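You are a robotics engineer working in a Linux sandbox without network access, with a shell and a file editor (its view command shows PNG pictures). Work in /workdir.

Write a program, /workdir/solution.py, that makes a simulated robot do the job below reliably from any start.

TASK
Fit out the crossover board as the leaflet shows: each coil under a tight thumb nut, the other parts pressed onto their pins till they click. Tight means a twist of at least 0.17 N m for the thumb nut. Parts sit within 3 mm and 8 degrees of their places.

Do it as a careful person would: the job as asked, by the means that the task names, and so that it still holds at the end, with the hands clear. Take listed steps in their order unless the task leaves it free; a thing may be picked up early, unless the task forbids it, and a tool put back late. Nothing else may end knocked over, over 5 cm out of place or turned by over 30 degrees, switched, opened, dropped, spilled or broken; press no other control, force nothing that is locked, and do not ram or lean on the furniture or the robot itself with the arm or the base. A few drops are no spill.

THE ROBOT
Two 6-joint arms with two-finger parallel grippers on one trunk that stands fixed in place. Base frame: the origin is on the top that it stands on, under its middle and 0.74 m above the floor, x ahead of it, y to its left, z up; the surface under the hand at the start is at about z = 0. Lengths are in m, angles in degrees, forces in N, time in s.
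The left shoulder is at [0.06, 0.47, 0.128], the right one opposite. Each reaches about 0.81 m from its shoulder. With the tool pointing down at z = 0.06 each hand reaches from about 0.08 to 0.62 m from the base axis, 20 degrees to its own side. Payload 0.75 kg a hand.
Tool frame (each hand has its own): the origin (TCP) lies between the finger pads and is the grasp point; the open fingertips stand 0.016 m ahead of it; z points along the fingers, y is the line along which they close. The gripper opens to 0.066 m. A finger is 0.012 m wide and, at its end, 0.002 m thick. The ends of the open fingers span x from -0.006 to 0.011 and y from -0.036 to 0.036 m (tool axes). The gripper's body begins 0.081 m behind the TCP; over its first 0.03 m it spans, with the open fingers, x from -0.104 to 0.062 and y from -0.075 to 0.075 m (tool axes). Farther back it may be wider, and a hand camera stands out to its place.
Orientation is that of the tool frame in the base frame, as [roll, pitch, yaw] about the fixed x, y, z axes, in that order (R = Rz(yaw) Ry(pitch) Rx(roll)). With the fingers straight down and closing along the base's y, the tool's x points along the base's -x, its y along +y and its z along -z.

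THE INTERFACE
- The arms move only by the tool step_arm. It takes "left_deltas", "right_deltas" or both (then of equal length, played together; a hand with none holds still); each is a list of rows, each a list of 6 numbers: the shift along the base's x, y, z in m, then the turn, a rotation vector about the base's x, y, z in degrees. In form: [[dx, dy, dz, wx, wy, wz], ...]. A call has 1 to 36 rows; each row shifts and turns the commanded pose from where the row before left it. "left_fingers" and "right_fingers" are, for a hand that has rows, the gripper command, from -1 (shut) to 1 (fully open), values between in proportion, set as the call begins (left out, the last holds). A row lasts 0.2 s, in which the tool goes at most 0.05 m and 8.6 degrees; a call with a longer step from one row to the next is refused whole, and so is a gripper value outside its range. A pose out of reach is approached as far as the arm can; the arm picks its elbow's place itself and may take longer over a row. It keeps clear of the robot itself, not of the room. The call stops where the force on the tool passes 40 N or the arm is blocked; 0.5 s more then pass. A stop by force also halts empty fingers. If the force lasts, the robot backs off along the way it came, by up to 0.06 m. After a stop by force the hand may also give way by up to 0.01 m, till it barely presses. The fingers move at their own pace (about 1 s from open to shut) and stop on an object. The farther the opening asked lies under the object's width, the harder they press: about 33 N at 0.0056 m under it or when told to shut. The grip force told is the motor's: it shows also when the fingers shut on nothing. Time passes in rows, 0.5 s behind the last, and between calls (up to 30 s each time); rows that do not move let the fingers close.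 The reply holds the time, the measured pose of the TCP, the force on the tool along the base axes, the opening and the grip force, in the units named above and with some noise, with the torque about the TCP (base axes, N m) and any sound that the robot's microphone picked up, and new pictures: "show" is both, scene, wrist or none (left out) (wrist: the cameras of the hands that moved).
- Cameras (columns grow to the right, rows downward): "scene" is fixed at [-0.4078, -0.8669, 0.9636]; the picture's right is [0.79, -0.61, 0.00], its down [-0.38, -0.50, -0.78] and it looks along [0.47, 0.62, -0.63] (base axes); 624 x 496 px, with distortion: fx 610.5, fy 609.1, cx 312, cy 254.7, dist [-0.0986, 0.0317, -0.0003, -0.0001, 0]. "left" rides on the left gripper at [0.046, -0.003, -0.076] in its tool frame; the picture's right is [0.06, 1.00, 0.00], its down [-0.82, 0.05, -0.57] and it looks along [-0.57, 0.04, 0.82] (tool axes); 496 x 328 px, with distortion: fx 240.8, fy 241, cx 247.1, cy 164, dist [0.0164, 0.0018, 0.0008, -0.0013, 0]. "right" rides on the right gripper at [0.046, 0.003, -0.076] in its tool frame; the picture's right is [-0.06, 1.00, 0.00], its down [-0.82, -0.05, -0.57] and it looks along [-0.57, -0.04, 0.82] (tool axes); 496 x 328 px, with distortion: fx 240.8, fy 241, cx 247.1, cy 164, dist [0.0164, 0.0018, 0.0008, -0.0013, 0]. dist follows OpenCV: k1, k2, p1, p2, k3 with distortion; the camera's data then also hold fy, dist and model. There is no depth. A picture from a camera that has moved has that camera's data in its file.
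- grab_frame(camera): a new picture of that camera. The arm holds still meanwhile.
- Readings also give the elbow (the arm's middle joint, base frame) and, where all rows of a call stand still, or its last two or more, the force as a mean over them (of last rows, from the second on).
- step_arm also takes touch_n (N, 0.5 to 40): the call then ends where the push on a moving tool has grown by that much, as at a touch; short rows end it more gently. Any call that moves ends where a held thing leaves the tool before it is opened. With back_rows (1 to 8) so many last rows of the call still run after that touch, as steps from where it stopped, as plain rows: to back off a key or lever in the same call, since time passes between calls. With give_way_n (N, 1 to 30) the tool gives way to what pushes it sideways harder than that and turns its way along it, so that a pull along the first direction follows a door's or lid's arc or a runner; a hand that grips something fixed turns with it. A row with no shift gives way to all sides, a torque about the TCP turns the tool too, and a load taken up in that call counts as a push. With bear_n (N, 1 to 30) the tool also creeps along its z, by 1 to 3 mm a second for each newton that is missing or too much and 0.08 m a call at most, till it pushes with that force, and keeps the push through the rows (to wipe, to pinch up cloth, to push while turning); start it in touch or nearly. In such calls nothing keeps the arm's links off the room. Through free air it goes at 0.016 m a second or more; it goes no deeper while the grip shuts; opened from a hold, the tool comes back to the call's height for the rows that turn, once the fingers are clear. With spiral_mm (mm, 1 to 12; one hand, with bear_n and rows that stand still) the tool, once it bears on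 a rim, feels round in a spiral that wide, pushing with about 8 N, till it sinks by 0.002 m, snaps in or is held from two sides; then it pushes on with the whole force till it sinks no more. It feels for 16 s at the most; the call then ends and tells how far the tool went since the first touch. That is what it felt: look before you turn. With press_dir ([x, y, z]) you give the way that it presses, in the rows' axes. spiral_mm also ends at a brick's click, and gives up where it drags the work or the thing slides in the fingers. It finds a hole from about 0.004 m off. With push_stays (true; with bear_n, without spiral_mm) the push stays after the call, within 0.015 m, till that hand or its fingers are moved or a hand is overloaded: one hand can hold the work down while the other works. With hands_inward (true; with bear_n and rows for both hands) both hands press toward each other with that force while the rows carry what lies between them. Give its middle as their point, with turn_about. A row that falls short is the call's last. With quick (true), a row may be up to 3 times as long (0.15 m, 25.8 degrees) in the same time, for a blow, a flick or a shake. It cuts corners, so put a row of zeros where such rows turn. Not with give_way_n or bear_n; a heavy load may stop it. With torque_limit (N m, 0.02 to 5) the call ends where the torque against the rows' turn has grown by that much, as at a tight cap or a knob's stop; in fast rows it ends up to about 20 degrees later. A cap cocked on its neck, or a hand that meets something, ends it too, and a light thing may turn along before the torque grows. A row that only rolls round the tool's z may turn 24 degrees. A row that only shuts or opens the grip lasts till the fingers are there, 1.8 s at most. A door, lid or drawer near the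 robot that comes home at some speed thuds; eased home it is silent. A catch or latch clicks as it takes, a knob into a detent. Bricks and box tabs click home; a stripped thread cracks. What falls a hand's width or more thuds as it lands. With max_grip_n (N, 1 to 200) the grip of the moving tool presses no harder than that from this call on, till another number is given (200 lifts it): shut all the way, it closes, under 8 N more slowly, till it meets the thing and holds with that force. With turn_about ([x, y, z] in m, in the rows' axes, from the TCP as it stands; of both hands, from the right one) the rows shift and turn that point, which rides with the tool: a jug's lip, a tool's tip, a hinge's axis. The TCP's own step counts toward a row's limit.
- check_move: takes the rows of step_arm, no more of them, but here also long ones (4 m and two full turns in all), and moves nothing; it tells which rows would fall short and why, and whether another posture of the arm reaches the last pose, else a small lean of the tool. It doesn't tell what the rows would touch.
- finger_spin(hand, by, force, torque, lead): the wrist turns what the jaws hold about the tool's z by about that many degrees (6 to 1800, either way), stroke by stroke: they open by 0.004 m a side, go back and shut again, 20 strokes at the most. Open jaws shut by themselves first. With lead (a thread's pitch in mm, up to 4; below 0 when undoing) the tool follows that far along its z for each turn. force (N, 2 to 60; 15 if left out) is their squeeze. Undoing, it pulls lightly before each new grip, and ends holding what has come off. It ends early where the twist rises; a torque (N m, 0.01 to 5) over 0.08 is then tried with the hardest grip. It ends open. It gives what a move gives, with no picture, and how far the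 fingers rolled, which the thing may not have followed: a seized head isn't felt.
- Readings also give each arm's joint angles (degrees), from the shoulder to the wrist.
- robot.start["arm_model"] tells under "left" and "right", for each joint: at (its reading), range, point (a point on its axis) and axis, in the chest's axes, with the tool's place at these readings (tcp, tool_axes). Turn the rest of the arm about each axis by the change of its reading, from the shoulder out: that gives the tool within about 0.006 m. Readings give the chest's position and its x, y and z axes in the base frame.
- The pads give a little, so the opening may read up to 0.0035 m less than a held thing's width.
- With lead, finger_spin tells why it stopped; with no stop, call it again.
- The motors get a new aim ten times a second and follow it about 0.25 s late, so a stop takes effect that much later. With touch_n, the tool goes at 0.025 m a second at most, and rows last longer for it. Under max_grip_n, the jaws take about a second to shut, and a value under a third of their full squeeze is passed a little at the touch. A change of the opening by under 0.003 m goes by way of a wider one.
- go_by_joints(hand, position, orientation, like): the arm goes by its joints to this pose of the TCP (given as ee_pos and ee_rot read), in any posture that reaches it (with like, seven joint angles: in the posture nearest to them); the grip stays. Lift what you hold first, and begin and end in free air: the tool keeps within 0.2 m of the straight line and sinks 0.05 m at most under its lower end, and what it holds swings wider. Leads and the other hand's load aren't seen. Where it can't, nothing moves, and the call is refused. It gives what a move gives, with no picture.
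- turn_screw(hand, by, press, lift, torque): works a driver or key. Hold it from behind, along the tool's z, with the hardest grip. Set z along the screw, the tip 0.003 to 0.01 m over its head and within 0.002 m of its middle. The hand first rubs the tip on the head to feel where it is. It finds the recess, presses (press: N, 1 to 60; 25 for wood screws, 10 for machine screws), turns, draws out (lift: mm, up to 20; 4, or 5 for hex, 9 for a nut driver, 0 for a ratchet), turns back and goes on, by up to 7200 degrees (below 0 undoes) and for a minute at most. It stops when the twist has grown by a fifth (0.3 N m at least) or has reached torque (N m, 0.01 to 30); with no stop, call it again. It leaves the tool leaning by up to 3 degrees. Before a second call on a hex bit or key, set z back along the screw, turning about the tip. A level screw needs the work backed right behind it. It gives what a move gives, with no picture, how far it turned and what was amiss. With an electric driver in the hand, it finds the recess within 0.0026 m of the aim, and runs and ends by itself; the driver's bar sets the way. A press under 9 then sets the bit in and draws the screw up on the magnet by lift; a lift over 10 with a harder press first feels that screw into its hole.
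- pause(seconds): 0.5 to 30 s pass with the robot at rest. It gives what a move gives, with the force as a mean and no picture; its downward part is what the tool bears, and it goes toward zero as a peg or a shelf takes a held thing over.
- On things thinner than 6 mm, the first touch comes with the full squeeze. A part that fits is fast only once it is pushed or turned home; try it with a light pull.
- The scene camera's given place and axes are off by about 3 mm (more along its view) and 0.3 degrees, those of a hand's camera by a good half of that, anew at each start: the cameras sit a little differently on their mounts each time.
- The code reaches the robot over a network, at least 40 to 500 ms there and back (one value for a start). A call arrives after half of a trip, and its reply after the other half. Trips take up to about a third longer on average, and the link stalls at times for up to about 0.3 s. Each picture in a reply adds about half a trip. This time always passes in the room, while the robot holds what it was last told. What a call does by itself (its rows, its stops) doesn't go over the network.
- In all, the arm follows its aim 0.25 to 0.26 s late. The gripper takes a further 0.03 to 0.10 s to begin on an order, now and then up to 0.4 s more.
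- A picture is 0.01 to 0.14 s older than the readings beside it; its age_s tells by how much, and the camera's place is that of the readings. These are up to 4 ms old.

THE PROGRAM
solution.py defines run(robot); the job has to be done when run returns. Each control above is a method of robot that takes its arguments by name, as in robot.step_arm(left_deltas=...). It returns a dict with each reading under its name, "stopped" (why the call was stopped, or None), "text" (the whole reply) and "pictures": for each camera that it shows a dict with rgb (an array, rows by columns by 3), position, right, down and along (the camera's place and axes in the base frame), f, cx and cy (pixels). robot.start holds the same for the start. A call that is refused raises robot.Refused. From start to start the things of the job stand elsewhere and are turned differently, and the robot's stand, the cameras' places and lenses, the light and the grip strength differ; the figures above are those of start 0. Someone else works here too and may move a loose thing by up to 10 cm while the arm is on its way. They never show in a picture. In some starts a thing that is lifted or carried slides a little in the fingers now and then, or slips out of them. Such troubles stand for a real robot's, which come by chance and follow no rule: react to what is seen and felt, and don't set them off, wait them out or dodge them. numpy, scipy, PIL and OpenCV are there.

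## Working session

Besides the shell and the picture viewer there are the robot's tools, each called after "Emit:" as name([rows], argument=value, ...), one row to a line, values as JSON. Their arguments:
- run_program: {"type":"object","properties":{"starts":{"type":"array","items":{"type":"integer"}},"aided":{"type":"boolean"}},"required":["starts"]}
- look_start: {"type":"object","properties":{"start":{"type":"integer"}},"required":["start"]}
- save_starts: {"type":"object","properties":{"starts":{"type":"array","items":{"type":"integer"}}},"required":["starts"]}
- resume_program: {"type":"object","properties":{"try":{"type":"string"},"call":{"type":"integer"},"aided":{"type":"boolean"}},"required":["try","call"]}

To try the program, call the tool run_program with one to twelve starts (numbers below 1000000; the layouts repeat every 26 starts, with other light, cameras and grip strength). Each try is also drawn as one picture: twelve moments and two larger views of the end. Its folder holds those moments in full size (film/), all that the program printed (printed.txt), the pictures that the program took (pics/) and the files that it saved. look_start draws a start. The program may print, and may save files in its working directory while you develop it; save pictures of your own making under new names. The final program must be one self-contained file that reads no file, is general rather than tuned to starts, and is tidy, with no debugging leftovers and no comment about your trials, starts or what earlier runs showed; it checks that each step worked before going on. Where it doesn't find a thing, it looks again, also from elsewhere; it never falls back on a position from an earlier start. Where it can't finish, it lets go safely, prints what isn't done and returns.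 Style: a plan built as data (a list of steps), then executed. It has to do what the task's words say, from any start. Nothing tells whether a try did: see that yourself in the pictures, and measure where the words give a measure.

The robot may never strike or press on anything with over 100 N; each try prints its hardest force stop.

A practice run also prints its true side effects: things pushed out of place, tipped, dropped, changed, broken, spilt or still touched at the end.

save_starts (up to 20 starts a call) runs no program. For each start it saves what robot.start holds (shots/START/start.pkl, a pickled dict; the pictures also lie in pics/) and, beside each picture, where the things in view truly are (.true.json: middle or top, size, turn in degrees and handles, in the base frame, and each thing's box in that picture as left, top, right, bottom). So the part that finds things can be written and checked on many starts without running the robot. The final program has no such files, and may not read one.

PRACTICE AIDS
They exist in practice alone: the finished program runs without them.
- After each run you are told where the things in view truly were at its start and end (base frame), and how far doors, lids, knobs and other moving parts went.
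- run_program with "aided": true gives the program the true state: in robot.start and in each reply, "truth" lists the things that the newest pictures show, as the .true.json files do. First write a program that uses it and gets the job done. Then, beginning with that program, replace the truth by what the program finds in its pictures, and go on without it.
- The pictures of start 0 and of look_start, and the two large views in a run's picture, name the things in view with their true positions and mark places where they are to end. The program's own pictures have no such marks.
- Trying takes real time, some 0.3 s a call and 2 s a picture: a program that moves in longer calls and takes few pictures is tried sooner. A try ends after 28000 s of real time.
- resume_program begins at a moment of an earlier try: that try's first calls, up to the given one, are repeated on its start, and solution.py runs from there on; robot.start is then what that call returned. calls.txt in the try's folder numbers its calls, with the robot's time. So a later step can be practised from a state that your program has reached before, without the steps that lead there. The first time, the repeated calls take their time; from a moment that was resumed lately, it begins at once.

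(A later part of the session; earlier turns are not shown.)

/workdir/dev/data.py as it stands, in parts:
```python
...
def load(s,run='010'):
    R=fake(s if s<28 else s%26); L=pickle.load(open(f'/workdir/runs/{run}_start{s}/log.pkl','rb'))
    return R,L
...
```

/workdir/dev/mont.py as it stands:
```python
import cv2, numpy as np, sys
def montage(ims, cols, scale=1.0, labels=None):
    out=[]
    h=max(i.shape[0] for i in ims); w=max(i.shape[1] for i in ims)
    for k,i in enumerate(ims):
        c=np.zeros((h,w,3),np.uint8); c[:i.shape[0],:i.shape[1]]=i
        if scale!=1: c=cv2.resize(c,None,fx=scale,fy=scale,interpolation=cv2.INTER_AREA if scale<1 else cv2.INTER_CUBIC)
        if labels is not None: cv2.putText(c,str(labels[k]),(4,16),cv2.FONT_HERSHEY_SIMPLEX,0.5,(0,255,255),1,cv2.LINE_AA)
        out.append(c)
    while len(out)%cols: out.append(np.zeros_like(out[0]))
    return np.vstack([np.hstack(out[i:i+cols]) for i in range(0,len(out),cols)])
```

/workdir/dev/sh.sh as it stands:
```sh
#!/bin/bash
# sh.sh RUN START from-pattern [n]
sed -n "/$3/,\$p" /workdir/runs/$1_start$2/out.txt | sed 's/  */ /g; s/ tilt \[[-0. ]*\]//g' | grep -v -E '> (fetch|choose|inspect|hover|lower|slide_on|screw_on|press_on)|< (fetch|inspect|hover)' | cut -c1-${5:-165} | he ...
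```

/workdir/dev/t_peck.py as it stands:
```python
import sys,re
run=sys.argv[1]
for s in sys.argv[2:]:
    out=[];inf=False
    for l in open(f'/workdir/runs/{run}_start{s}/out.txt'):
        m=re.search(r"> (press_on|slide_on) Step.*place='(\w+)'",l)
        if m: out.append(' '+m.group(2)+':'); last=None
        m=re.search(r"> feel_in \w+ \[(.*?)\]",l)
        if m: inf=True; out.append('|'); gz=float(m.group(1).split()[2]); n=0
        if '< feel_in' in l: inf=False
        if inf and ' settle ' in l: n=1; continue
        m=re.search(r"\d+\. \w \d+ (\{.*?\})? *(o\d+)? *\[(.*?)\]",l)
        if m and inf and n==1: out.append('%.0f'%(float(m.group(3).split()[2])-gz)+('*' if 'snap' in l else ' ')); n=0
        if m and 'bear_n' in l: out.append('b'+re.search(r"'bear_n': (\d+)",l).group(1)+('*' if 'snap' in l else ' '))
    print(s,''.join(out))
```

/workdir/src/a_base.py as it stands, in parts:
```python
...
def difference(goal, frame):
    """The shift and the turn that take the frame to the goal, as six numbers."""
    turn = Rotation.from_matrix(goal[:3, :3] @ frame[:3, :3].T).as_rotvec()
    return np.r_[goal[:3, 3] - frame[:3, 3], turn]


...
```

```bash
cd /workdir; dev/sh.sh 023 8 "slide on the medium coil" 36 160; echo; python3 dev/t_peck.py 023 8 9 10 11 12 13 14 17 18 19 24 25
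```

```text
 202.3 > attempt slide on the medium coil at L2
 202.3 move left cost 0.1 lean -0 w40 last cpu 0.4
 206.9 82. l 14 o66 [469.5 425.4 80.9] t [0. 0.] h-21.3 F -0.6 0.6 0.5 Tz 0.01 w65.8 0.0 
 206.9 83. look 33
 206.9 find_at 0.99 [470.8 427.1 -0.6] yaw 1.5 moved [ 0.2 -0.7 -0.3]
 206.9 > grip G(left w40 c0.1) medium coil@[470.8 427.1 -0.6] yaw 1.5
 209.5 84. l 8 o51 [471.2 427.3 45.5] t [-0.1 -0. ] h-20.9 F -0.5 -0.5 -2.0 Tz 0.06 w51.0 0.0 
 209.5 settle [-0.4 -0.2 1. 0. -0.1 -0.2] -> [-0.4 -0.2 1. 0. -0.1 -0.2] 0
 212.0 85. l 9 [470. 427.3 21.4] t [ 0. -0.] h-21.2 F 0.0 -0.2 -2.4 Tz 0.04 w51.0 0.0 
 212.0 settle [ 0.9 -0.1 1. 0. 0. 0.1] -> [ 0.9 -0.1 1. 0. 0. 0.1] 0
 213.4 86. l 1 o0 [470.1 427.3 21.5] t [ 0. -0.] h-21.1 F 0.1 0.1 -1.8 Tz 0.04 w0.0 23.1 
 214.9 87. l 1 o51 [470.2 427.3 21.6] t [ 0. -0.] h-21.1 F 1.2 0.2 -0.8 Tz 0.0 w50.6 0.0 
 214.9 ! grip the fingers did not get hold of it
 214.9 ! fetch the fingers did not get hold of it
 214.9 ! slide_on the fingers did not get hold of it
 214.9 > recover
 218.4 88. l 14 [470.7 427.4 117.9] t [ 0.3 -0.1] h-21.3 F 7.4 -0.8 2.1 Tz 0.0 w50.6 0.0 
 220.0 89. r 5 [ 282.3 -400.7 160.6] t [-0. -0.] h0.0 F -2.6 -1.3 -2.3 Tz 0.02 w65.8 0.1 
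 220.0 > examine medium coil@[470.8 427.1 -0.6] yaw 1.5
 226.7 90. l 22 o66 [494.2 459.1 112.7] t [-3.1 -4. ] h-126.2 F -1.8 0.9 -2.5 Tz -0.01 w66.0 0.0 
 226.7 91. look 34
 231.9 92. l 18 o66 [442.4 457.2 111.4] t [ 2.9 -3.4] h-45.8 F -2.8 -0.4 -3.2 Tz 0.01 w66.0 0.1 
 231.9 93. look 35
 237.4 94. l 20 o66 [438. 404.5 114.7] t [4. 3.] h33.9 F -1.6 -0.3 -2.2 Tz -0.02 w66.0 0.1 
 237.4 95. look 36
 242.6 96. l 18 o66 [487.2 389. 114.1] t [-2.3 4.8] h114.1 F -1.5 -0.2 -2.4 Tz 0.01 w66.0 0.0 
 242.6 97. look 37
 242.6 find_fallen 4 None
 242.6 > survey
 251.3 98. l 36 [280. 398.4 161.3] t [-0.2 -0.1] h-0.1 F 3.6 -1.6 -1.8 Tz 0.02 w66.0 0.1 
 252.3 99. l 2 [280.1 398.9 161.4] t [-0.2 -0.1] h-0.0 F 0.7 -0.4 -1.6 Tz 0.0 w66.0 0.1 
 258.4 100. r 26 o66 [140.9 -55.5 220.6] t [ -2.2 -11.6] h79.0 F 2.6 10.3 5.1 Tz -0.01 w65.8 0.0 
 258.4 101. look 38
 261.3 102. r 10 o66 [ 276. -110.9 219.6] t [ -6.1 -10.1] h58.9 F 4.4 8.6 4.3 Tz 0.02 w65.8 0.0 
 261.3 103. look 39
 264.4 104. r 10 o66 [ 385.7 -208.3 220.9] t [-9.4 -7.5] h38.9 F 3.5 3.5 0.6 Tz 0.02 w65.8 0.0 

8 |-2 |-1 |0 |-2 |0 |-1 |1*|0*|1 b8*|1 b8*|1*|0*|2*|0*|2 b8*
9 |-1 |-2 |-0 |-0 |-1 |-1 |1*|0*|5 5 |1 b8*|7 7 |6 5 5 5 4 5 4 7 4 |6 6 6 6 6 6 6 5 6 6 6 8 7 8 |9 9 5 9 5 9 5 |6 6 |0*|6 0*|7 1*|1*|6 6 6 6 0*|6 6 6 0*
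10 |-2 |0 |-2 |-0 |7 -2 |4 0 |1*|1*|0*|-0*|1*|1*|0*|-0*|0 b8*
11 |2 |-3 |-2 |-1 |-1 |-2 |6 6 6 6 0*|-0*|6 0*|1*|-0*|0*|2*|5 5 5 5 5 6 5 5 5 5 6 -1*|0*
12 |-0 |-1 |-0 |-1 |-1 |1 |1*|2*|6 6 |-0*|1*|0*|1*|1*|6 6 6 6 6 0*|2*
13 |-1 |-1 |-1 |0 |-2 |-2 |1*|1*|0*|6 6 |1 b8*|0*|1*|0*|0*|1*
14 |-0 |3 |-1 |0 |-2 |1 |0*|6 6 6 0*|6 6 |1 b8*|5 5 |4 -0 b8*|1*|1 b8*|7 7 7 7 7 7 1*|-0*|0*
17 |-0 |-1 |1 |-2 |-0 |1 |3*|1*|0*|6 6 |-0*|1*|-0*|1*|-0*|2*
18 |-1 |-0 |-1 |-0 |5 0 |-0 |-0*|6 -0*|5 5 |0 b8*|4 4 |-1 b8*|1*|0*|0*|-0*|0*
19 |-2 |-0 |1 |-0 |1 |-1 |1*
24 |-1 |-2 |-1 |-1 |-2 |-0 |1*|1*|5 5 |-0*|1*|3*|1*|1*|2*|1 b8*
25 |-1 |-1 |-3 |-0 |-1 |6 -2 |1*|0*|5 5 |5 5 5 5 4 5 5 4 5 |5 5 5 5 5 5 5 5 5 5 5 5 5 5 |5 5 5 5 5 5 5 |6 6 |0*|0*|0*|2*|-0*|0*|0 b8*
```

```bash
cd /workdir; dev/sh.sh 023 9 "press on the blue" 400 150 | sed '/press on the red/,$d' | grep -v "settle" | awk 'NR<45 || /!|>|<|snap|find|print|move/' | head -120
```

```text
1183.7 > attempt press on the blue capacitor at C1
1183.7 move right cost 11.1 lean 0 w26 relay [250.5 -2.6 22. ] yaw 179.7 cpu 2.5
1190.7 464. l 16 [279.6 399.6 159.1] t [-0.1 -0.2] h0.0 F -1.5 -0.6 -1.1 Tz -0.01 w65.6 0.0 
1194.9 465. r 14 o66 [ 502.2 -278.3 109.8] t [-0.4 -0.3] h-18.3 F -3.9 -2.6 -2.7 Tz 0.01 w65.3 0.1 
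1194.9 466. look 78
1194.9 find_at 1.00 [ 500.8 -273.7 0.3] yaw 72.8 moved [-0.8 2. 0. ]
1194.9 > grip G(right w26 c0.2) blue capacitor@[ 500.8 -273.7 0.3] yaw 72.8
1197.7 467. r 8 o37 [ 504.6 -273.3 74.5] t [0. 0.1] h-17.2 F 3.8 1.9 -0.8 Tz 0.02 w37.7 0.1 
1199.4 468. r 5 [ 503.5 -274.4 73.2] t [ 0.3 -0. ] h-17.2 F 3.3 1.8 -2.3 Tz 0.02 w37.7 0.1 
1202.7 469. r 13 [ 501.7 -274.3 28.8] t [-0.1 -0. ] h-17.3 F -1.8 0.1 -2.4 Tz 0.01 w37.7 0.0 
1203.8 470. r 1 o0 [ 501.8 -274.2 29. ] t [-0.1 -0. ] h-17.3 F -2.1 -0.4 0.5 Tz -0.01 w24.5 32.9 
1206.1 471. r 8 [ 501.2 -274.6 58.2] t [-0.1 -0.2] h-17.5 F -5.9 -2.5 -3.6 Tz -0.01 w24.5 33.2 
1206.1 > set_down right [250.5 -2.6 22. ] yaw 179.7
1212.6 472. r 28 [249.6 -1.6 77.4] t [-0.2 -0.1] h90.0 F -4.2 -12.0 -2.6 Tz -0.01 w24.5 32.6 
1212.6 473. look 79
1212.6 print 142 [-0.1 -0.2 -0.1 0.1 0.1 0.1]
1215.3 474. r 8 [251.4 -1.1 56.4] t [ 0.1 -0.4] h89.7 F 4.2 11.1 -0.1 Tz 0.03 w24.5 33.1 
1217.2 475. r 6 [251. -0.6 51.2] t [0.2 0.1] h89.6 F 3.5 5.3 2.9 Tz 0.02 w24.5 33.1 
1217.2 > release right
1218.8 476. r 5 o36 [250.8 -0.3 51.4] t [0.1 0.2] h89.7 F 1.0 1.5 -2.0 Tz -0.01 w35.4 0.1 
1221.5 477. r 10 [251.3 0.1 117.9] t [0.3 0.2] h89.5 F 3.4 8.4 0.3 Tz 0.03 w35.4 0.1 
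1221.5 move left cost 0.6 lean 0 w26 last cpu 0.3
1228.3 478. r 28 [ 278.7 -397.6 160.8] t [0.1 0.1] h0.1 F -2.5 -0.5 -1.8 Tz -0.03 w35.4 0.0 
1235.1 479. l 28 o66 [250.8 -3.8 133.7] t [-0.1 -0.2] h-90.3 F 0.2 -0.4 -1.3 Tz 0.04 w65.6 0.1 
1235.1 480. look 80
1235.1 find_at 1.00 [251.8 -0.4 22.1] yaw 173.0 moved [0.7 1.3 0.1]
1235.1 > grip G(left w26 c0.1) blue capacitor@[251.8 -0.4 22.1] yaw 173.0
1237.8 481. l 8 o37 [252.3 -3. 95.8] t [-0.1 -0.1] h-96.8 F 2.9 -8.8 0.9 Tz 0.04 w37.6 0.2 
1241.3 482. l 14 [251.7 -3.3 50.3] t [ 0.1 -0. ] h-96.9 F 1.5 -4.5 -0.6 Tz -0.01 w37.6 0.1 
1242.6 483. l 1 o0 [251.7 -3.3 50.4] t [ 0.1 -0. ] h-96.9 F 2.3 -5.2 0.2 Tz -0.01 w24.5 33.0 
1244.9 484. l 8 [251.7 -3.7 78.6] t [-0.1 0.1] h-97.0 F 3.4 -8.7 -0.7 Tz 0.01 w24.5 32.6 
1252.5 485. l 33 [297. 112.6 75.8] t [0.2 0.2] h0.2 F 2.7 -4.6 -0.2 Tz -0.05 w24.6 33.0 
1252.5 486. look 81
1252.5 print 82 [ 0.3 0.7 0.1 -0. -0.1 0. ]
1252.5 > feel_in left [295.5 111.5 50.2] yaw 179.8 tilt [-0. 0.1] ((0, 0, 0), (0, 0, 0))
1255.0 487. l 7 [294. 110.9 61.2] t [-0. -0.] h-0.5 F -4.7 5.5 -1.2 Tz 0.0 w24.6 33.8 
1256.7 488. l 5 [295.9 110.4 59.5] t [-0. 0.2] h-0.2 F 2.3 -3.6 -0.4 Tz 0.04 w24.6 32.9 
1258.3 489. l 5 [294.8 113. 58.5] t [-0. 0.3] h0.3 F -1.4 2.2 -2.5 Tz 0.01 w24.6 33.2 
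1260.2 490. l 6 [295.5 110.4 57.3] t [ 0.2 -0.4] h-0.3 F -2.3 3.4 9.4 Tz 0.04 w24.6 33.2 
1261.9 491. l 5 [295.8 110.7 61.5] t [ 0.2 -0.3] h-0.4 F 0.4 0.3 -3.7 Tz 0.03 w24.6 33.3 
1263.6 492. l 5 [295.6 111.5 61.2] t [-0. 0.2] h-0.1 F 1.1 -1.1 -1.0 Tz 0.06 w24.6 33.7 
1265.7 493. l 7 [296.7 109.5 56.9] t [ 0.4 -0.4] h-0.1 F -1.9 2.2 8.7 Tz 0.01 w24.6 33.5 
1267.4 494. l 5 [296.8 108.9 60.4] t [ 0.3 -0.5] h-0.2 F 0.1 -0.3 -2.9 Tz -0.03 w24.6 33.3 
1267.4 < feel_in False
1272.5 print 220 [-0.4 -0.3 -0.1 0. -0. 0. ]
1272.5 > feel_in left [293.3 109.7 50.5] yaw 89.8 tilt [ 0.1 -0.1] ((0, 0, 0), (0, 0, 0), (0.0015, 0.0000, 0), (-0.0013, 0.0007, 0), (0.0009, -0.0012,
1327.8 < feel_in False
1333.0 print 87 [ 0.2 0.6 -0. -0. 0. 0. ]
1333.0 > feel_in left [295.7 111.7 50.4] yaw 179.8 tilt [0. 0.1] ((0.0015, 0.0000, 0), (-0.0013, 0.0007, 0), (0.0009, -0.0012, 0), (-0.0003, 0.0015, 0
1424.7 < feel_in False
1429.9 print 224 [-0.4 -0.7 -0.2 0. -0.1 0. ]
1429.9 > feel_in left [293.2 110.1 50.5] yaw 89.8 ((0.0027, -0.0001, 0), (-0.0024, 0.0013, 0), (0.0016, -0.0022, 0), (-0.0005, 0.0027, 0), (-0.0007, -
1485.4 < feel_in False
1485.4 ! press_on it did not click
1485.4 > recover
1488.1 > set_down left [252.5 217.1 0. ] yaw -150.3 tilt [0.1 0. ]
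1492.2 print 130 [ 0.1 -0.4 0.1 0. -0. 0. ]
1496.8 > release left
1503.0 > examine blue capacitor@[254. 215.5 0. ] yaw -150.3 tilt [0.1 0. ]
1528.1 find_fallen 4 [254.2 217.6 0. ] yaw 18.8 tumbles 0
1528.1 move left cost 0.5 lean 0 w26 last cpu 0.2
1537.9 find_at 1.00 [253.9 218.3 -0.1] yaw 18.6 moved [-0.3 0.6 -0.1]
1537.9 > grip G(left w26 c0.1) blue capacitor@[253.9 218.3 -0.1] yaw 18.6
1552.2 print 103 [0.3 0.1 0.5 0.1 0. 0. ]
1552.2 > feel_in left [294.2 111.9 49.4] yaw 179.5 tilt [-0.1 -0.1] ((0, 0, 0), (0, 0, 0))
1565.6 < feel_in False
1570.7 print 224 [-0.3 -0.5 -0.1 0. -0. 0. ]
1570.7 > feel_in left [293.2 111.2 50. ] yaw 89.5 tilt [0. 0.1] ((0, 0, 0), (0, 0, 0), (0.0015, 0.0000, 0), (-0.0013, 0.0007, 0), (0.0009, -0.0012, 0)
1575.3 645. l 7 [292.9 111.1 50.2] t [-0.2 0.2] h-90.4 F -0.3 -0.3 1.5 Tz -0.01 w24.5 32.9 ['heard: snap']
1575.3 < feel_in True
1575.3 > leave_on left [293. 112.2 22. ] yaw -0.3 C1
1575.3 > release left
1581.9 find_at 0.99 [293.4 112.8 22.1] yaw -0.7 moved [0.4 0.5 0.1]
1581.9 < attempt True
```

```bash
cd /workdir; dev/sh.sh 023 25 "slide on the small coil" 150 170 | sed '/slide on the thumb/,$d' | grep -v "settle\|look [0-9]" | head -100
```

```text
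 425.1 > attempt slide on the small coil at L3
 425.1 move left cost 0.1 lean 0 w30 last cpu 0.4
 430.1 181. l 16 o66 [ 96.2 237.9 71.5] t [ 0. -0.2] h-89.8 F 0.2 -2.4 0.7 Tz -0.06 w65.7 0.0 
 430.1 find_at 1.00 [ 96.2 238.9 0.1] yaw -2.1 moved [ 0.2 -0.3 -0. ]
 430.1 > grip G(left w30 c0.0) small coil@[ 96.2 238.9 0.1] yaw -2.1
 432.7 183. l 8 o41 [ 96.9 239.1 41.1] t [-0.1 0.1] h-92.2 F -1.0 2.5 -2.6 Tz 0.02 w41.2 0.2 
 435.1 184. l 9 [ 97.2 238.6 21.3] t [-0.1 0.2] h-92.3 F -1.2 -1.9 -2.2 Tz -0.03 w41.2 0.0 
 436.7 185. l 5 [ 97.1 238.8 21.4] t [-0.1 0.2] h-92.3 F 0.0 -1.5 -1.5 Tz -0.08 w41.2 0.0 
 437.7 186. l 1 o0 [ 96.4 239. 21.5] t [-0.1 0.3] h-91.7 F -1.0 2.9 0.0 Tz 0.06 w29.0 32.2 
 440.0 187. l 8 [ 96.3 238.4 51. ] t [0.1 0.2] h-91.5 F 0.5 1.4 -2.9 Tz 0.1 w29.0 31.7 
 442.1 188. l 17 [169.8 163.6 115.1] t [-0.3 0.9] h-80.2 F 4.2 -6.9 0.4 Tz -0.02 w0.0 18.3 row 8 (left hand): the held thing left the tool; the commanded pose is now 
 442.1 ! hover stopped in row 8 (left hand): the held thing left the tool; the commanded pose is now the measured one
 442.1 ! slide_on stopped in row 8 (left hand): the held thing left the tool; the commanded pose is now the measured one
 442.1 > recover
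 443.8 189. l 5 [169.7 163.4 124. ] t [ 0.4 -0.8] h-80.3 F 1.7 -4.3 1.0 Tz 0.01 w0.0 18.8 
 443.8 > lose small coil@[ 96.2 238.9 0.1] yaw -2.1 [127.9 206.2 78.6]
 452.2 190. l 36 o66 [177.9 161. 182.6] t [ 9.4 -8.2] h156.3 F 1.5 -2.5 -4.6 Tz 0.05 w65.7 0.0 
 454.9 191. l 10 o66 [179.1 160.4 189.9] t [10.7 -9.4] h139.2 F 0.7 -4.7 0.4 Tz 0.0 w65.7 0.1 
 459.8 193. l 18 o66 [180.6 249.5 189.9] t [11.2 9.2] h-140.5 F 1.2 -2.5 -0.5 Tz -0.01 w65.7 0.0 
 464.7 195. l 18 o66 [ 94.5 266. 189.6] t [-7.3 12.7] h-60.7 F -0.1 -0.4 -0.1 Tz -0.02 w65.7 0.2 
 469.7 197. l 18 o66 [ 63.5 183.4 188. ] t [-13.7 -4.7] h19.3 F 1.4 -2.4 2.5 Tz -0.04 w65.7 0.0 
 469.7 found small coil@[ 51.1 241.1 -0.7] yaw -2.4
 472.4 199. r 5 [ 280.2 -400.2 162. ] t [ 0.3 -0.2] h0.1 F 1.2 -0.1 -2.0 Tz -0.02 w65.9 0.1 
 472.4 > examine small coil@[ 51.1 241.1 -0.7] yaw -2.4
 481.3 200. l 36 o66 [ 77. 210.2 134.2] t [-6.7 1.2] h-152.5 F 0.7 -0.2 4.1 Tz 0.03 w65.7 0.1 
 486.3 201. l 22 o66 [ 83.6 218.7 113.6] t [-4.2 2.7] h147.9 F -0.3 0.4 -1.7 Tz 0.03 w65.7 0.0 
 491.4 203. l 18 o66 [ 77.6 269.6 112.4] t [-3.3 -3.4] h-132.4 F -0.1 -0.8 -0.2 Tz -0.06 w65.7 0.0 
 497.2 205. l 22 o66 [ 26.2 272.8 113.7] t [ 3.3 -3.9] h-52.1 F -1.1 -0.3 0.6 Tz -0.01 w65.7 0.0 
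 502.3 207. l 18 o66 [ 15.6 222.9 114.1] t [4.5 2.4] h27.8 F 0.8 3.5 -1.1 Tz -0.02 w65.7 0.0 
 502.3 find_fallen 4 [ 51.1 240.1 0. ] yaw -69.8 tumbles 0
 502.3 TRUTH [0.056, 0.239, 0.008] -37.0 180
 502.3 move left cost 0.0 lean 0 w30 last cpu 0.5
 510.2 209. l 26 o66 [ 51.4 240.6 71.6] t [-0.1 -0. ] h-92.5 F 0.6 3.5 0.5 Tz 0.06 w65.7 0.0 
 510.2 find_at 1.00 [ 51.4 241.1 -0. ] yaw -71.4 moved [ 0.3 0.9 -0. ]
 510.2 > grip G(left w30 c0.0) small coil@[ 51.4 241.1 -0. ] yaw -71.4
 512.8 211. l 8 o41 [ 50.7 240.4 41.3] t [0. 0.] h-94.0 F -0.1 -1.7 -2.7 Tz -0.02 w40.5 0.0 
 515.2 212. l 9 [ 51.6 240.5 22.4] t [ 0.1 -0.1] h-93.9 F 1.0 3.6 -0.9 Tz 0.03 w40.5 0.0 
 516.4 213. l 1 o0 [ 51.1 240.4 22.5] t [-0. 0.] h-94.0 F -0.2 5.9 0.0 Tz -0.05 w29.0 32.0 
 518.6 214. l 8 [ 50.9 239.8 52.8] t [-0.1 0. ] h-94.0 F -0.9 -4.9 -1.1 Tz 0.01 w0.0 21.4 
 519.6 215. l 17 [ 51.1 238. 55.7] t [ 0. -0.4] h-93.9 F 0.1 -1.0 3.2 Tz 0.04 w0.0 20.9 row 1 (left hand): the held thing left the tool; the commanded pose is now 
 519.6 ! hover stopped in row 1 (left hand): the held thing left the tool; the commanded pose is now the measured one
 519.6 ! slide_on stopped in row 1 (left hand): the held thing left the tool; the commanded pose is now the measured one
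 519.6 > recover
 522.5 216. l 11 [ 51.4 236.9 117.5] t [ 0. -0.5] h-93.8 F -1.1 -7.4 0.9 Tz -0.03 w0.0 21.1 
 522.5 > lose small coil@[ 51.4 241.1 -0. ] yaw -71.4 [ 50.9 239.8 52.8]
 527.8 217. l 20 o66 [118.9 231.2 187.8] t [14.6 -1.8] h172.9 F 0.6 -2.0 -2.1 Tz -0.03 w65.7 0.0 
 532.8 219. l 18 o66 [ 70.5 304.1 188.5] t [ 4.2 14.1] h-107.6 F 0.4 2.5 -2.4 Tz 0.0 w65.7 0.0 
 537.8 221. l 18 o66 [ -9.1 270.5 187.8] t [-12.9 7. ] h-27.5 F 0.9 -0.7 -0.7 Tz -0.04 w65.7 0.1 
 542.8 223. l 18 o66 [ 10.5 185.3 188.6] t [ -8.6 -11.7] h53.1 F 0.6 -2.8 2.0 Tz -0.02 w65.7 0.1 
 542.8 found small coil@[ 49.1 240. -0.8] yaw -3.4
 545.0 225. r 5 [ 279.8 -400.3 162.6] t [ 0.3 -0.2] h0.1 F -0.5 0.4 -0.2 Tz -0.01 w65.9 0.2 
 545.0 > examine small coil@[ 49.1 240. -0.8] yaw -3.4
 554.0 226. l 36 o66 [ 57.7 204.6 130.1] t [-3.3 1.3] h176.6 F -0.9 0.2 4.0 Tz 0.04 w65.7 0.0 
 557.2 227. l 13 o66 [ 70. 209.1 113.4] t [-2.5 4.4] h122.0 F -0.6 2.7 -3.6 Tz -0.02 w65.7 0.1 
 564.2 229. l 28 o66 [ 85.3 255.9 115.2] t [-4.4 -1.8] h-157.4 F -0.1 1.5 -2.0 Tz 0.1 w65.7 0.1 
 569.8 231. l 21 o66 [ 39.4 280.2 113.8] t [ 1.3 -4.5] h-77.8 F -0.5 4.3 -3.3 Tz 0.0 w65.7 0.1 
 575.0 233. l 19 o66 [ 9.7 237.9 114.2] t [5.1 0.2] h2.1 F 1.2 1.7 -1.3 Tz -0.09 w65.7 0.1 
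 575.0 find_fallen 4 [ 49.3 239.7 0. ] yaw -52.3 tumbles 0
 575.0 TRUTH [0.054, 0.238, 0.008] -41.0 180
 575.0 move left cost 0.1 lean 0 w30 last cpu 0.4
 582.3 235. l 24 o66 [ 48.9 238.9 72.7] t [-0. -0.1] h-97.2 F -0.2 1.6 -2.6 Tz -0.02 w65.7 0.0 
 582.3 find_at 1.00 [ 49.5 240.4 -0.1] yaw -50.5 moved [ 0.3 0.7 -0.1]
 582.3 > grip G(left w30 c0.0) small coil@[ 49.5 240.4 -0.1] yaw -50.5
 584.8 237. l 8 o41 [ 49.4 239.8 41. ] t [0.1 0. ] h-95.3 F 1.2 -1.5 -1.5 Tz -0.02 w40.9 0.0 
 587.2 238. l 9 [ 49.8 240.5 20.4] t [0. 0.1] h-95.3 F 1.0 -2.5 -1.2 Tz -0.07 w40.9 0.1 
 588.3 239. l 1 o0 [ 49.7 240.4 20.5] t [0. 0.1] h-95.3 F 0.0 -2.3 0.8 Tz -0.02 w28.8 31.6 
 590.5 240. l 8 [ 49.3 238.9 49.9] t [-0. 0.] h-95.4 F -0.4 -5.9 -1.1 Tz 0.04 w28.8 32.4 
 594.7 241. l 17 [307.3 22.1 91. ] t [-0.2 0.3] h-74.5 F -1.7 2.0 -3.0 Tz 0.01 w28.8 32.1 
 594.7 print 190 [-0.3 -0. -0.3 -0. 0.1 0. ]
 594.7 > feel_in left [308. 21.7 66.9] yaw 105.4 tilt [0.1 0.1] ((0, 0, 0), (0, 0, 0), (0.0015, 0.0000, 0), (-0.0013, 0.0007, 0), (0.0009, -0.0012, 0), (-0.0003, 0.0015, 
 597.0 243. l 7 [308. 22.2 76.3] t [-0.1 0.5] h-74.7 F -0.5 1.8 -1.4 Tz -0.01 w28.8 31.9 
 599.0 244. l 7 [307.5 22.8 63.9] t [-0. 0.3] h-74.8 F -1.6 2.2 -2.7 Tz -0.01 w28.8 31.5 
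 599.0 < feel_in True
 601.5 245. l 9 [308.1 22.6 42.5] t [-0.1 0.1] h-74.8 F 1.1 -0.8 0.2 Tz -0.04 w28.8 32.1 
 601.5 > leave_on left [307.5 21.7 22. ] yaw -29.8 L3
 601.5 > release left
 603.1 246. l 5 o40 [308.3 22.4 42.6] t [-0. 0.] h-74.8 F 2.8 -5.0 -0.3 Tz -0.03 w39.7 0.1 
 605.7 247. l 10 [308.2 22.5 118. ] t [0. 0.] h-74.8 F 3.8 -6.4 1.2 Tz 0.01 w39.7 0.1 
 607.8 248. l 7 o66 [306.7 22.9 95.1] t [-0.1 -0.1] h-74.7 F -5.2 7.3 -2.7 Tz 0.0 w65.8 0.1 
 607.8 find_at 0.86 [308.6 22.7 22. ] yaw -24.6 moved [1. 1. 0.]
 612.6 250. l 17 o66 [308. 21.7 95. ] t [ 0. -0.] h-4.6 F -2.9 3.5 0.2 Tz 0.04 w65.8 0.0 
 612.6 find_at 0.90 [308.2 22. 21.9] yaw -24.5 moved [ 0.6 0.3 -0.1]
 612.6 find_at 0.92 [308.1 21.7 22. ] yaw -35.8 moved [0.6 0. 0. ]
 612.6 < attempt True
```

```bash
cd /workdir; dev/sh.sh 023 25 "press on the black" 400 150 | sed '/press on the blue/,$d' | grep -v "settle" | awk 'NR<34 || /!|>|<|snap|find|print|move/' | head -70; cat > dev/t_aim.py <<'E'
from data import *
for d in sorted(glob.glob('/workdir/runs/023_start*'))[:7]:
    L=[e for e in pickle.load(open(d+'/log.pkl','rb')) if e['tag']=='step']
    for i,e in enumerate(L):
        if e['r']['stopped'] or 'bear_n' in e['o']:
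            nxt=[f for f in L[i+1:] if f['side']==e['side']]
            k=next((j for j,f in enumerate(nxt) if f['opening'] and f['opening']>0.005),None)
            if k is None: continue
            kind='bear' if 'bear_n' in e['o'] else e['r']['stopped'][-90:-48]
            print(d[-7:],e['side'][0],kind,'Fz',e['r'][e['side']+'_contact_force'][2],'| after',[ (difference(f['tool'],f['goal'])[:3]*1000).round(1) for f in nxt[k:k+2]])
E
cd dev; python3 t_aim.py
```

```text
1346.9 > attempt press on the black capacitor at C2
1346.9 move right cost 10.8 lean 0 w20 relay [203.4 53.2 22. ] yaw 90.2 cpu 2.1
1353.4 528. r 14 o66 [ 227.1 -283.4 99.1] t [-0.1 0.1] h29.0 F 0.9 1.3 -0.6 Tz 0.02 w65.9 0.2 
1353.4 529. look 109
1353.4 find_at 0.94 [ 225.8 -283. -0.1] yaw 30.0 moved [ 1.1 1.7 -0. ]
1360.0 530. r 26 o66 [ 227.1 -283.1 99.5] t [-0. -0.1] h99.4 F 1.4 1.7 1.2 Tz 0.03 w65.9 0.1 
1360.0 531. look 110
1360.0 find_at 0.93 [ 226.2 -282.9 -0.6] yaw 30.8 moved [ 1.5 1.8 -0.5]
1360.0 find_at 0.93 [ 226.4 -283. -0.1] yaw 30.8 moved [1.8 1.8 0. ]
1360.0 > grip G(right w20 c0.1) black capacitor@[ 226.2 -282.9 -0.6] yaw 30.8
1364.8 532. r 17 [ 229.1 -281. 75.6] t [ 0.1 -0. ] h30.7 F 2.3 2.1 0.2 Tz 0.0 w65.9 0.1 
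1366.6 533. r 6 o31 [ 228.8 -281.6 60.7] t [0.3 0.1] h30.6 F -0.1 0.5 0.2 Tz 0.05 w30.5 0.2 
1369.4 534. r 11 [ 226.6 -282.6 26.3] t [-0. -0.1] h30.7 F -2.9 -3.2 -1.8 Tz -0.06 w30.5 0.0 
1371.0 535. r 5 [ 227.8 -281.9 27.6] t [-0.1 0. ] h30.8 F -1.2 -1.3 1.1 Tz 0.08 w30.5 0.1 
1372.2 536. r 1 o0 [ 227.9 -281.5 27.6] t [-0. 0.1] h30.9 F 1.5 2.0 0.5 Tz 0.04 w18.4 31.8 
1374.5 537. r 8 [ 227.8 -281.8 55.7] t [-0. 0.1] h30.8 F -0.3 -0.3 -2.4 Tz -0.04 w18.4 32.1 
1374.5 > set_down right [203.4 53.2 22. ] yaw 90.2
1379.3 538. r 20 [202.4 54.4 73.8] t [-0.2 0.1] h90.5 F 2.9 9.7 0.3 Tz 0.01 w18.4 32.8 
1379.3 539. look 111
1379.3 print 171 [-0.3 0.2 0.7 0.1 0.2 0.1]
1381.6 540. r 7 [203.7 54.9 58. ] t [ 0. -0.1] h90.2 F -1.4 -6.6 -1.9 Tz 0.03 w18.4 32.2 
1383.6 541. r 7 [204.4 55.7 48.7] t [0.2 0.1] h90.1 F 4.4 15.7 4.4 Tz 0.0 w18.4 31.9 
1383.6 > release right
1385.3 542. r 5 o29 [204.4 55.7 48.8] t [0.2 0.2] h90.1 F 0.3 -3.3 -2.0 Tz 0.04 w29.4 0.0 
1387.9 543. r 10 [204.2 56.9 117.8] t [0.2 0.2] h90.1 F 0.2 2.7 -0.2 Tz 0.02 w29.4 0.1 
1387.9 move left cost 0.3 lean 0 w20 last cpu 0.3
1392.7 544. r 19 [ 279.5 -400.5 159.4] t [0.1 0.2] h0.0 F -1.0 0.1 -2.2 Tz -0.01 w29.4 0.1 
1399.0 545. l 26 o66 [204.5 50.9 124.8] t [-0.1 0.2] h-89.4 F 0.4 -3.6 0.3 Tz -0.01 w66.2 0.1 
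1399.0 546. look 112
1399.0 find_at 0.93 [204.8 53.7 22. ] yaw 76.8 moved [ 0.3 0.2 -0. ]
1403.8 547. l 16 o66 [204.4 52.1 121.9] t [-0.2 -0.1] h-19.5 F -1.4 1.8 -2.5 Tz 0.0 w66.2 0.0 
1403.8 548. look 113
1403.8 find_at 0.96 [204.6 53.8 21.8] yaw 75.8 moved [ 0.1 0.3 -0.2]
1403.8 find_at 0.98 [204.3 53.9 22. ] yaw 77.0 moved [-0.1 0.4 0. ]
1403.8 > grip G(left w20 c0.1) black capacitor@[204.6 53.8 21.8] yaw 75.8
1420.2 print 239 [-0.4 -0.1 0.1 0. 0.1 0. ]
1420.2 > feel_in left [245.9 112.6 50.7] yaw 90.3 tilt [-0.1 0. ] ((0, 0, 0), (0, 0, 0))
1434.7 < feel_in False
1439.7 print 216 [ 0.6 0.3 0.1 -0. 0. -0. ]
1439.7 > feel_in left [247.4 115.3 50.6] yaw -179.6 tilt [-0. -0.2] ((0, 0, 0), (0, 0, 0), (0.0015, 0.0000, 0), (-0.0013, 0.0007, 0), (0.0009, -0.0012
1497.1 < feel_in False
1502.2 print 239 [-0.4 -0.1 -0. 0.1 0.1 0. ]
1502.2 > feel_in left [245.8 112.5 50.9] yaw 90.3 tilt [-0.1 -0. ] ((0.0015, 0.0000, 0), (-0.0013, 0.0007, 0), (0.0009, -0.0012, 0), (-0.0003, 0.0015,
1592.0 < feel_in False
1597.1 print 213 [ 0.5 0.3 -0. -0.1 0. -0. ]
1597.1 > feel_in left [247.5 115.3 50.8] yaw -179.6 tilt [-0. -0.2] ((0.0027, -0.0001, 0), (-0.0024, 0.0013, 0), (0.0016, -0.0022, 0), (-0.0005, 0.002
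1648.3 < feel_in False
1648.3 ! press_on it did not click
1648.3 > recover
1650.9 > set_down left [205.5 253.5 0. ] yaw 120.1 tilt [-0.2 -0.1]
1655.5 print 123 [ 1.1 -0.1 -0.1 -0.1 0.1 -0. ]
1659.7 > release left
1665.8 > examine black capacitor@[205.2 252. 0. ] yaw 120.1 tilt [-0.2 -0.1]
1687.7 find_fallen 4 [205.8 252.3 0. ] yaw 17.3 tumbles 0
1687.7 move left cost 0.2 lean 0 w20 last cpu 0.2
1699.1 find_at 1.00 [205.7 252.7 -0.1] yaw 18.3 moved [-0.1 0.4 -0.1]
1699.1 > grip G(left w20 c0.1) black capacitor@[205.7 252.7 -0.1] yaw 18.3
1711.3 print 239 [-0.4 -0.2 0.2 0.1 0.1 0. ]
1711.3 > feel_in left [245.6 113.4 49.4] yaw 90.1 tilt [ 0.1 -0.1] ((0, 0, 0), (0, 0, 0))
1722.5 < feel_in False
1727.6 print 210 [ 0.5 0.6 -0. -0.1 0. -0. ]
1727.6 > feel_in left [246.7 115. 49.6] yaw -179.9 tilt [0. 0.1] ((0, 0, 0), (0, 0, 0), (0.0015, 0.0000, 0), (-0.0013, 0.0007, 0), (0.0009, -0.0012, 0
1732.0 716. l 7 [247.1 115.2 50.1] t [0.2 0.1] h0.0 F 0.8 -1.4 4.0 Tz -0.06 w18.4 31.9 ['heard: snap']
1732.0 < feel_in True
1732.0 > leave_on left [245.2 115.4 22. ] yaw 90.2 C2
1732.0 > release left
1738.4 find_at 0.98 [244.9 115.4 22. ] yaw 93.4 moved [-0.3 -0. 0. ]
1738.4 < attempt True
start10 l eft hand): the torque grew by the amount a Fz 0.6 | after [array([ 0.8, -1.2,  1.8]), array([ 1.2, -2.3,  9.4])]
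start10 l eft hand): the torque grew by the amount a Fz 4.0 | after [array([-0.1, -3.3,  4.9]), array([ 0.4, -3.9, 10.8])]
start10 r ght hand): the torque grew by the amount a Fz 3.1 | after [array([1.5, 0.9, 3.1]), array([ 2.8,  2.9, 13.5])]
start10 r bear Fz 11.5 | after [array([0.7, 0.9, 0.1]), array([1.2, 1.4, 1. ])]
start11 l eft hand): the torque grew by the amount a Fz 1.1 | after [array([-0.3, -1.2,  1.4]), array([ 0.7, -2. ,  8.2])]
start11 r ght hand): the torque grew by the amount a Fz 1.8 | after [array([1.8, 1.4, 3.3]), array([ 2.3,  2.5, 10.7])]
start11 r ght hand): the torque grew by the amount a Fz 3.7 | after [array([1.3, 1.8, 4.3]), array([2.4, 1.5, 8.7])]
start12 l eft hand): the torque grew by the amount a Fz 0.2 | after [array([ 0.7, -1.3,  3.6]), array([ 2.1, -3. ,  5.9])]
start12 l eft hand): the torque grew by the amount a Fz 1.7 | after [array([ 0.9, -2.1,  3.1]), array([ 0.9, -2.9,  8.2])]
start12 l eft hand): the torque grew by the amount a Fz 2.2 | after [array([ 0. , -2.7,  5.4]), array([ 1.5, -5. , 10.9])]
start13 l eft hand): the torque grew by the amount a Fz 0.6 | after [array([-0.3, -2.1,  1.7]), array([ 1.3, -3.4,  8.4])]
start13 l eft hand): the torque grew by the amount a Fz 0.4 | after [array([ 0.6, -0.9,  2.2]), array([ 1. , -3.2,  9.1])]
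start13 r ght hand): the torque grew by the amount a Fz 0.8 | after [array([2.4, 0.4, 4.4]), array([ 0.9,  2.6, 11.9])]
start13 l bear Fz 7.9 | after [array([ 1.8, -2.2, -0.5]), array([ 2.7, -3.7,  1.5])]
start14 l eft hand): the torque grew by the amount a Fz -0.1 | after [array([ 2.5, -1.3,  5.6]), array([ 2.9, -2.6,  8.6])]
start14 l eft hand): the torque grew by the amount a Fz 2.9 | after [array([ 1.1, -2.4,  4.1]), array([ 1.4, -2.4,  3.5])]
start14 l eft hand): the torque grew by the amount a Fz 1.6 | after [array([-0.1, -0.7,  2.7]), array([ 1.2, -3.8,  8.6])]
start14 l ow 2 (left hand): the held thing left the  Fz 2.6 | after [array([-0.1, -0.7,  2.7]), array([ 1.2, -3.8,  8.6])]
start14 l ow 1 (left hand): the held thing left the  Fz 2.1 | after [array([-0.1, -0.7,  2.7]), array([ 1.2, -3.8,  8.6])]
start14 r ght hand): the torque grew by the amount a Fz 3.7 | after [array([0.4, 1.9, 9.4]), array([ 2.2,  2.9, 10. ])]
start14 l bear Fz 11.3 | after [array([ 0.9, -1.7,  0.3]), array([ 1.1, -1.5,  2. ])]
start14 l bear Fz 10.9 | after [array([ 1.7, -2.6,  0.2]), array([ 4.6, -3.8,  2.9])]
start14 r bear Fz 13.4 | after [array([1.8, 3.7, 0.1]), array([0.9, 3.9, 4.9])]
start17 l eft hand): the torque grew by the amount a Fz 0.4 | after [array([ 1.4, -1.9,  2.4]), array([ 2.2, -2.7,  6.6])]
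start17 l eft hand): the torque grew by the amount a Fz 2.1 | after [array([ 0.7, -2.1,  3.7]), array([ 0.6, -2.9,  8.8])]
start17 l eft hand): the torque grew by the amount a Fz 0.9 | after [array([ 1.3, -2.1, 11.3]), array([ 0.5, -2.6, 10.8])]
start18 l eft hand): the torque grew by the amount a Fz -0.7 | after [array([-0. , -1. ,  1.2]), array([ 1.7, -1.8,  8. ])]
start18 r ght hand): the torque grew by the amount a Fz 2.4 | after [array([0.7, 0.9, 3. ]), array([0.9, 2.8, 9.3])]
start18 r ght hand): the torque grew by the amount a Fz -0.6 | after [array([-0.2,  1. ,  1.2]), array([2.1, 3.3, 8.3])]
start18 r bear Fz 10.5 | after [array([1.4, 3.8, 1.6]), array([1.3, 4.3, 3.6])]
start18 l bear Fz 9.4 | after [array([ 0.1, -1.8,  0.4]), array([ 2.3, -3.4,  2.8])]
```

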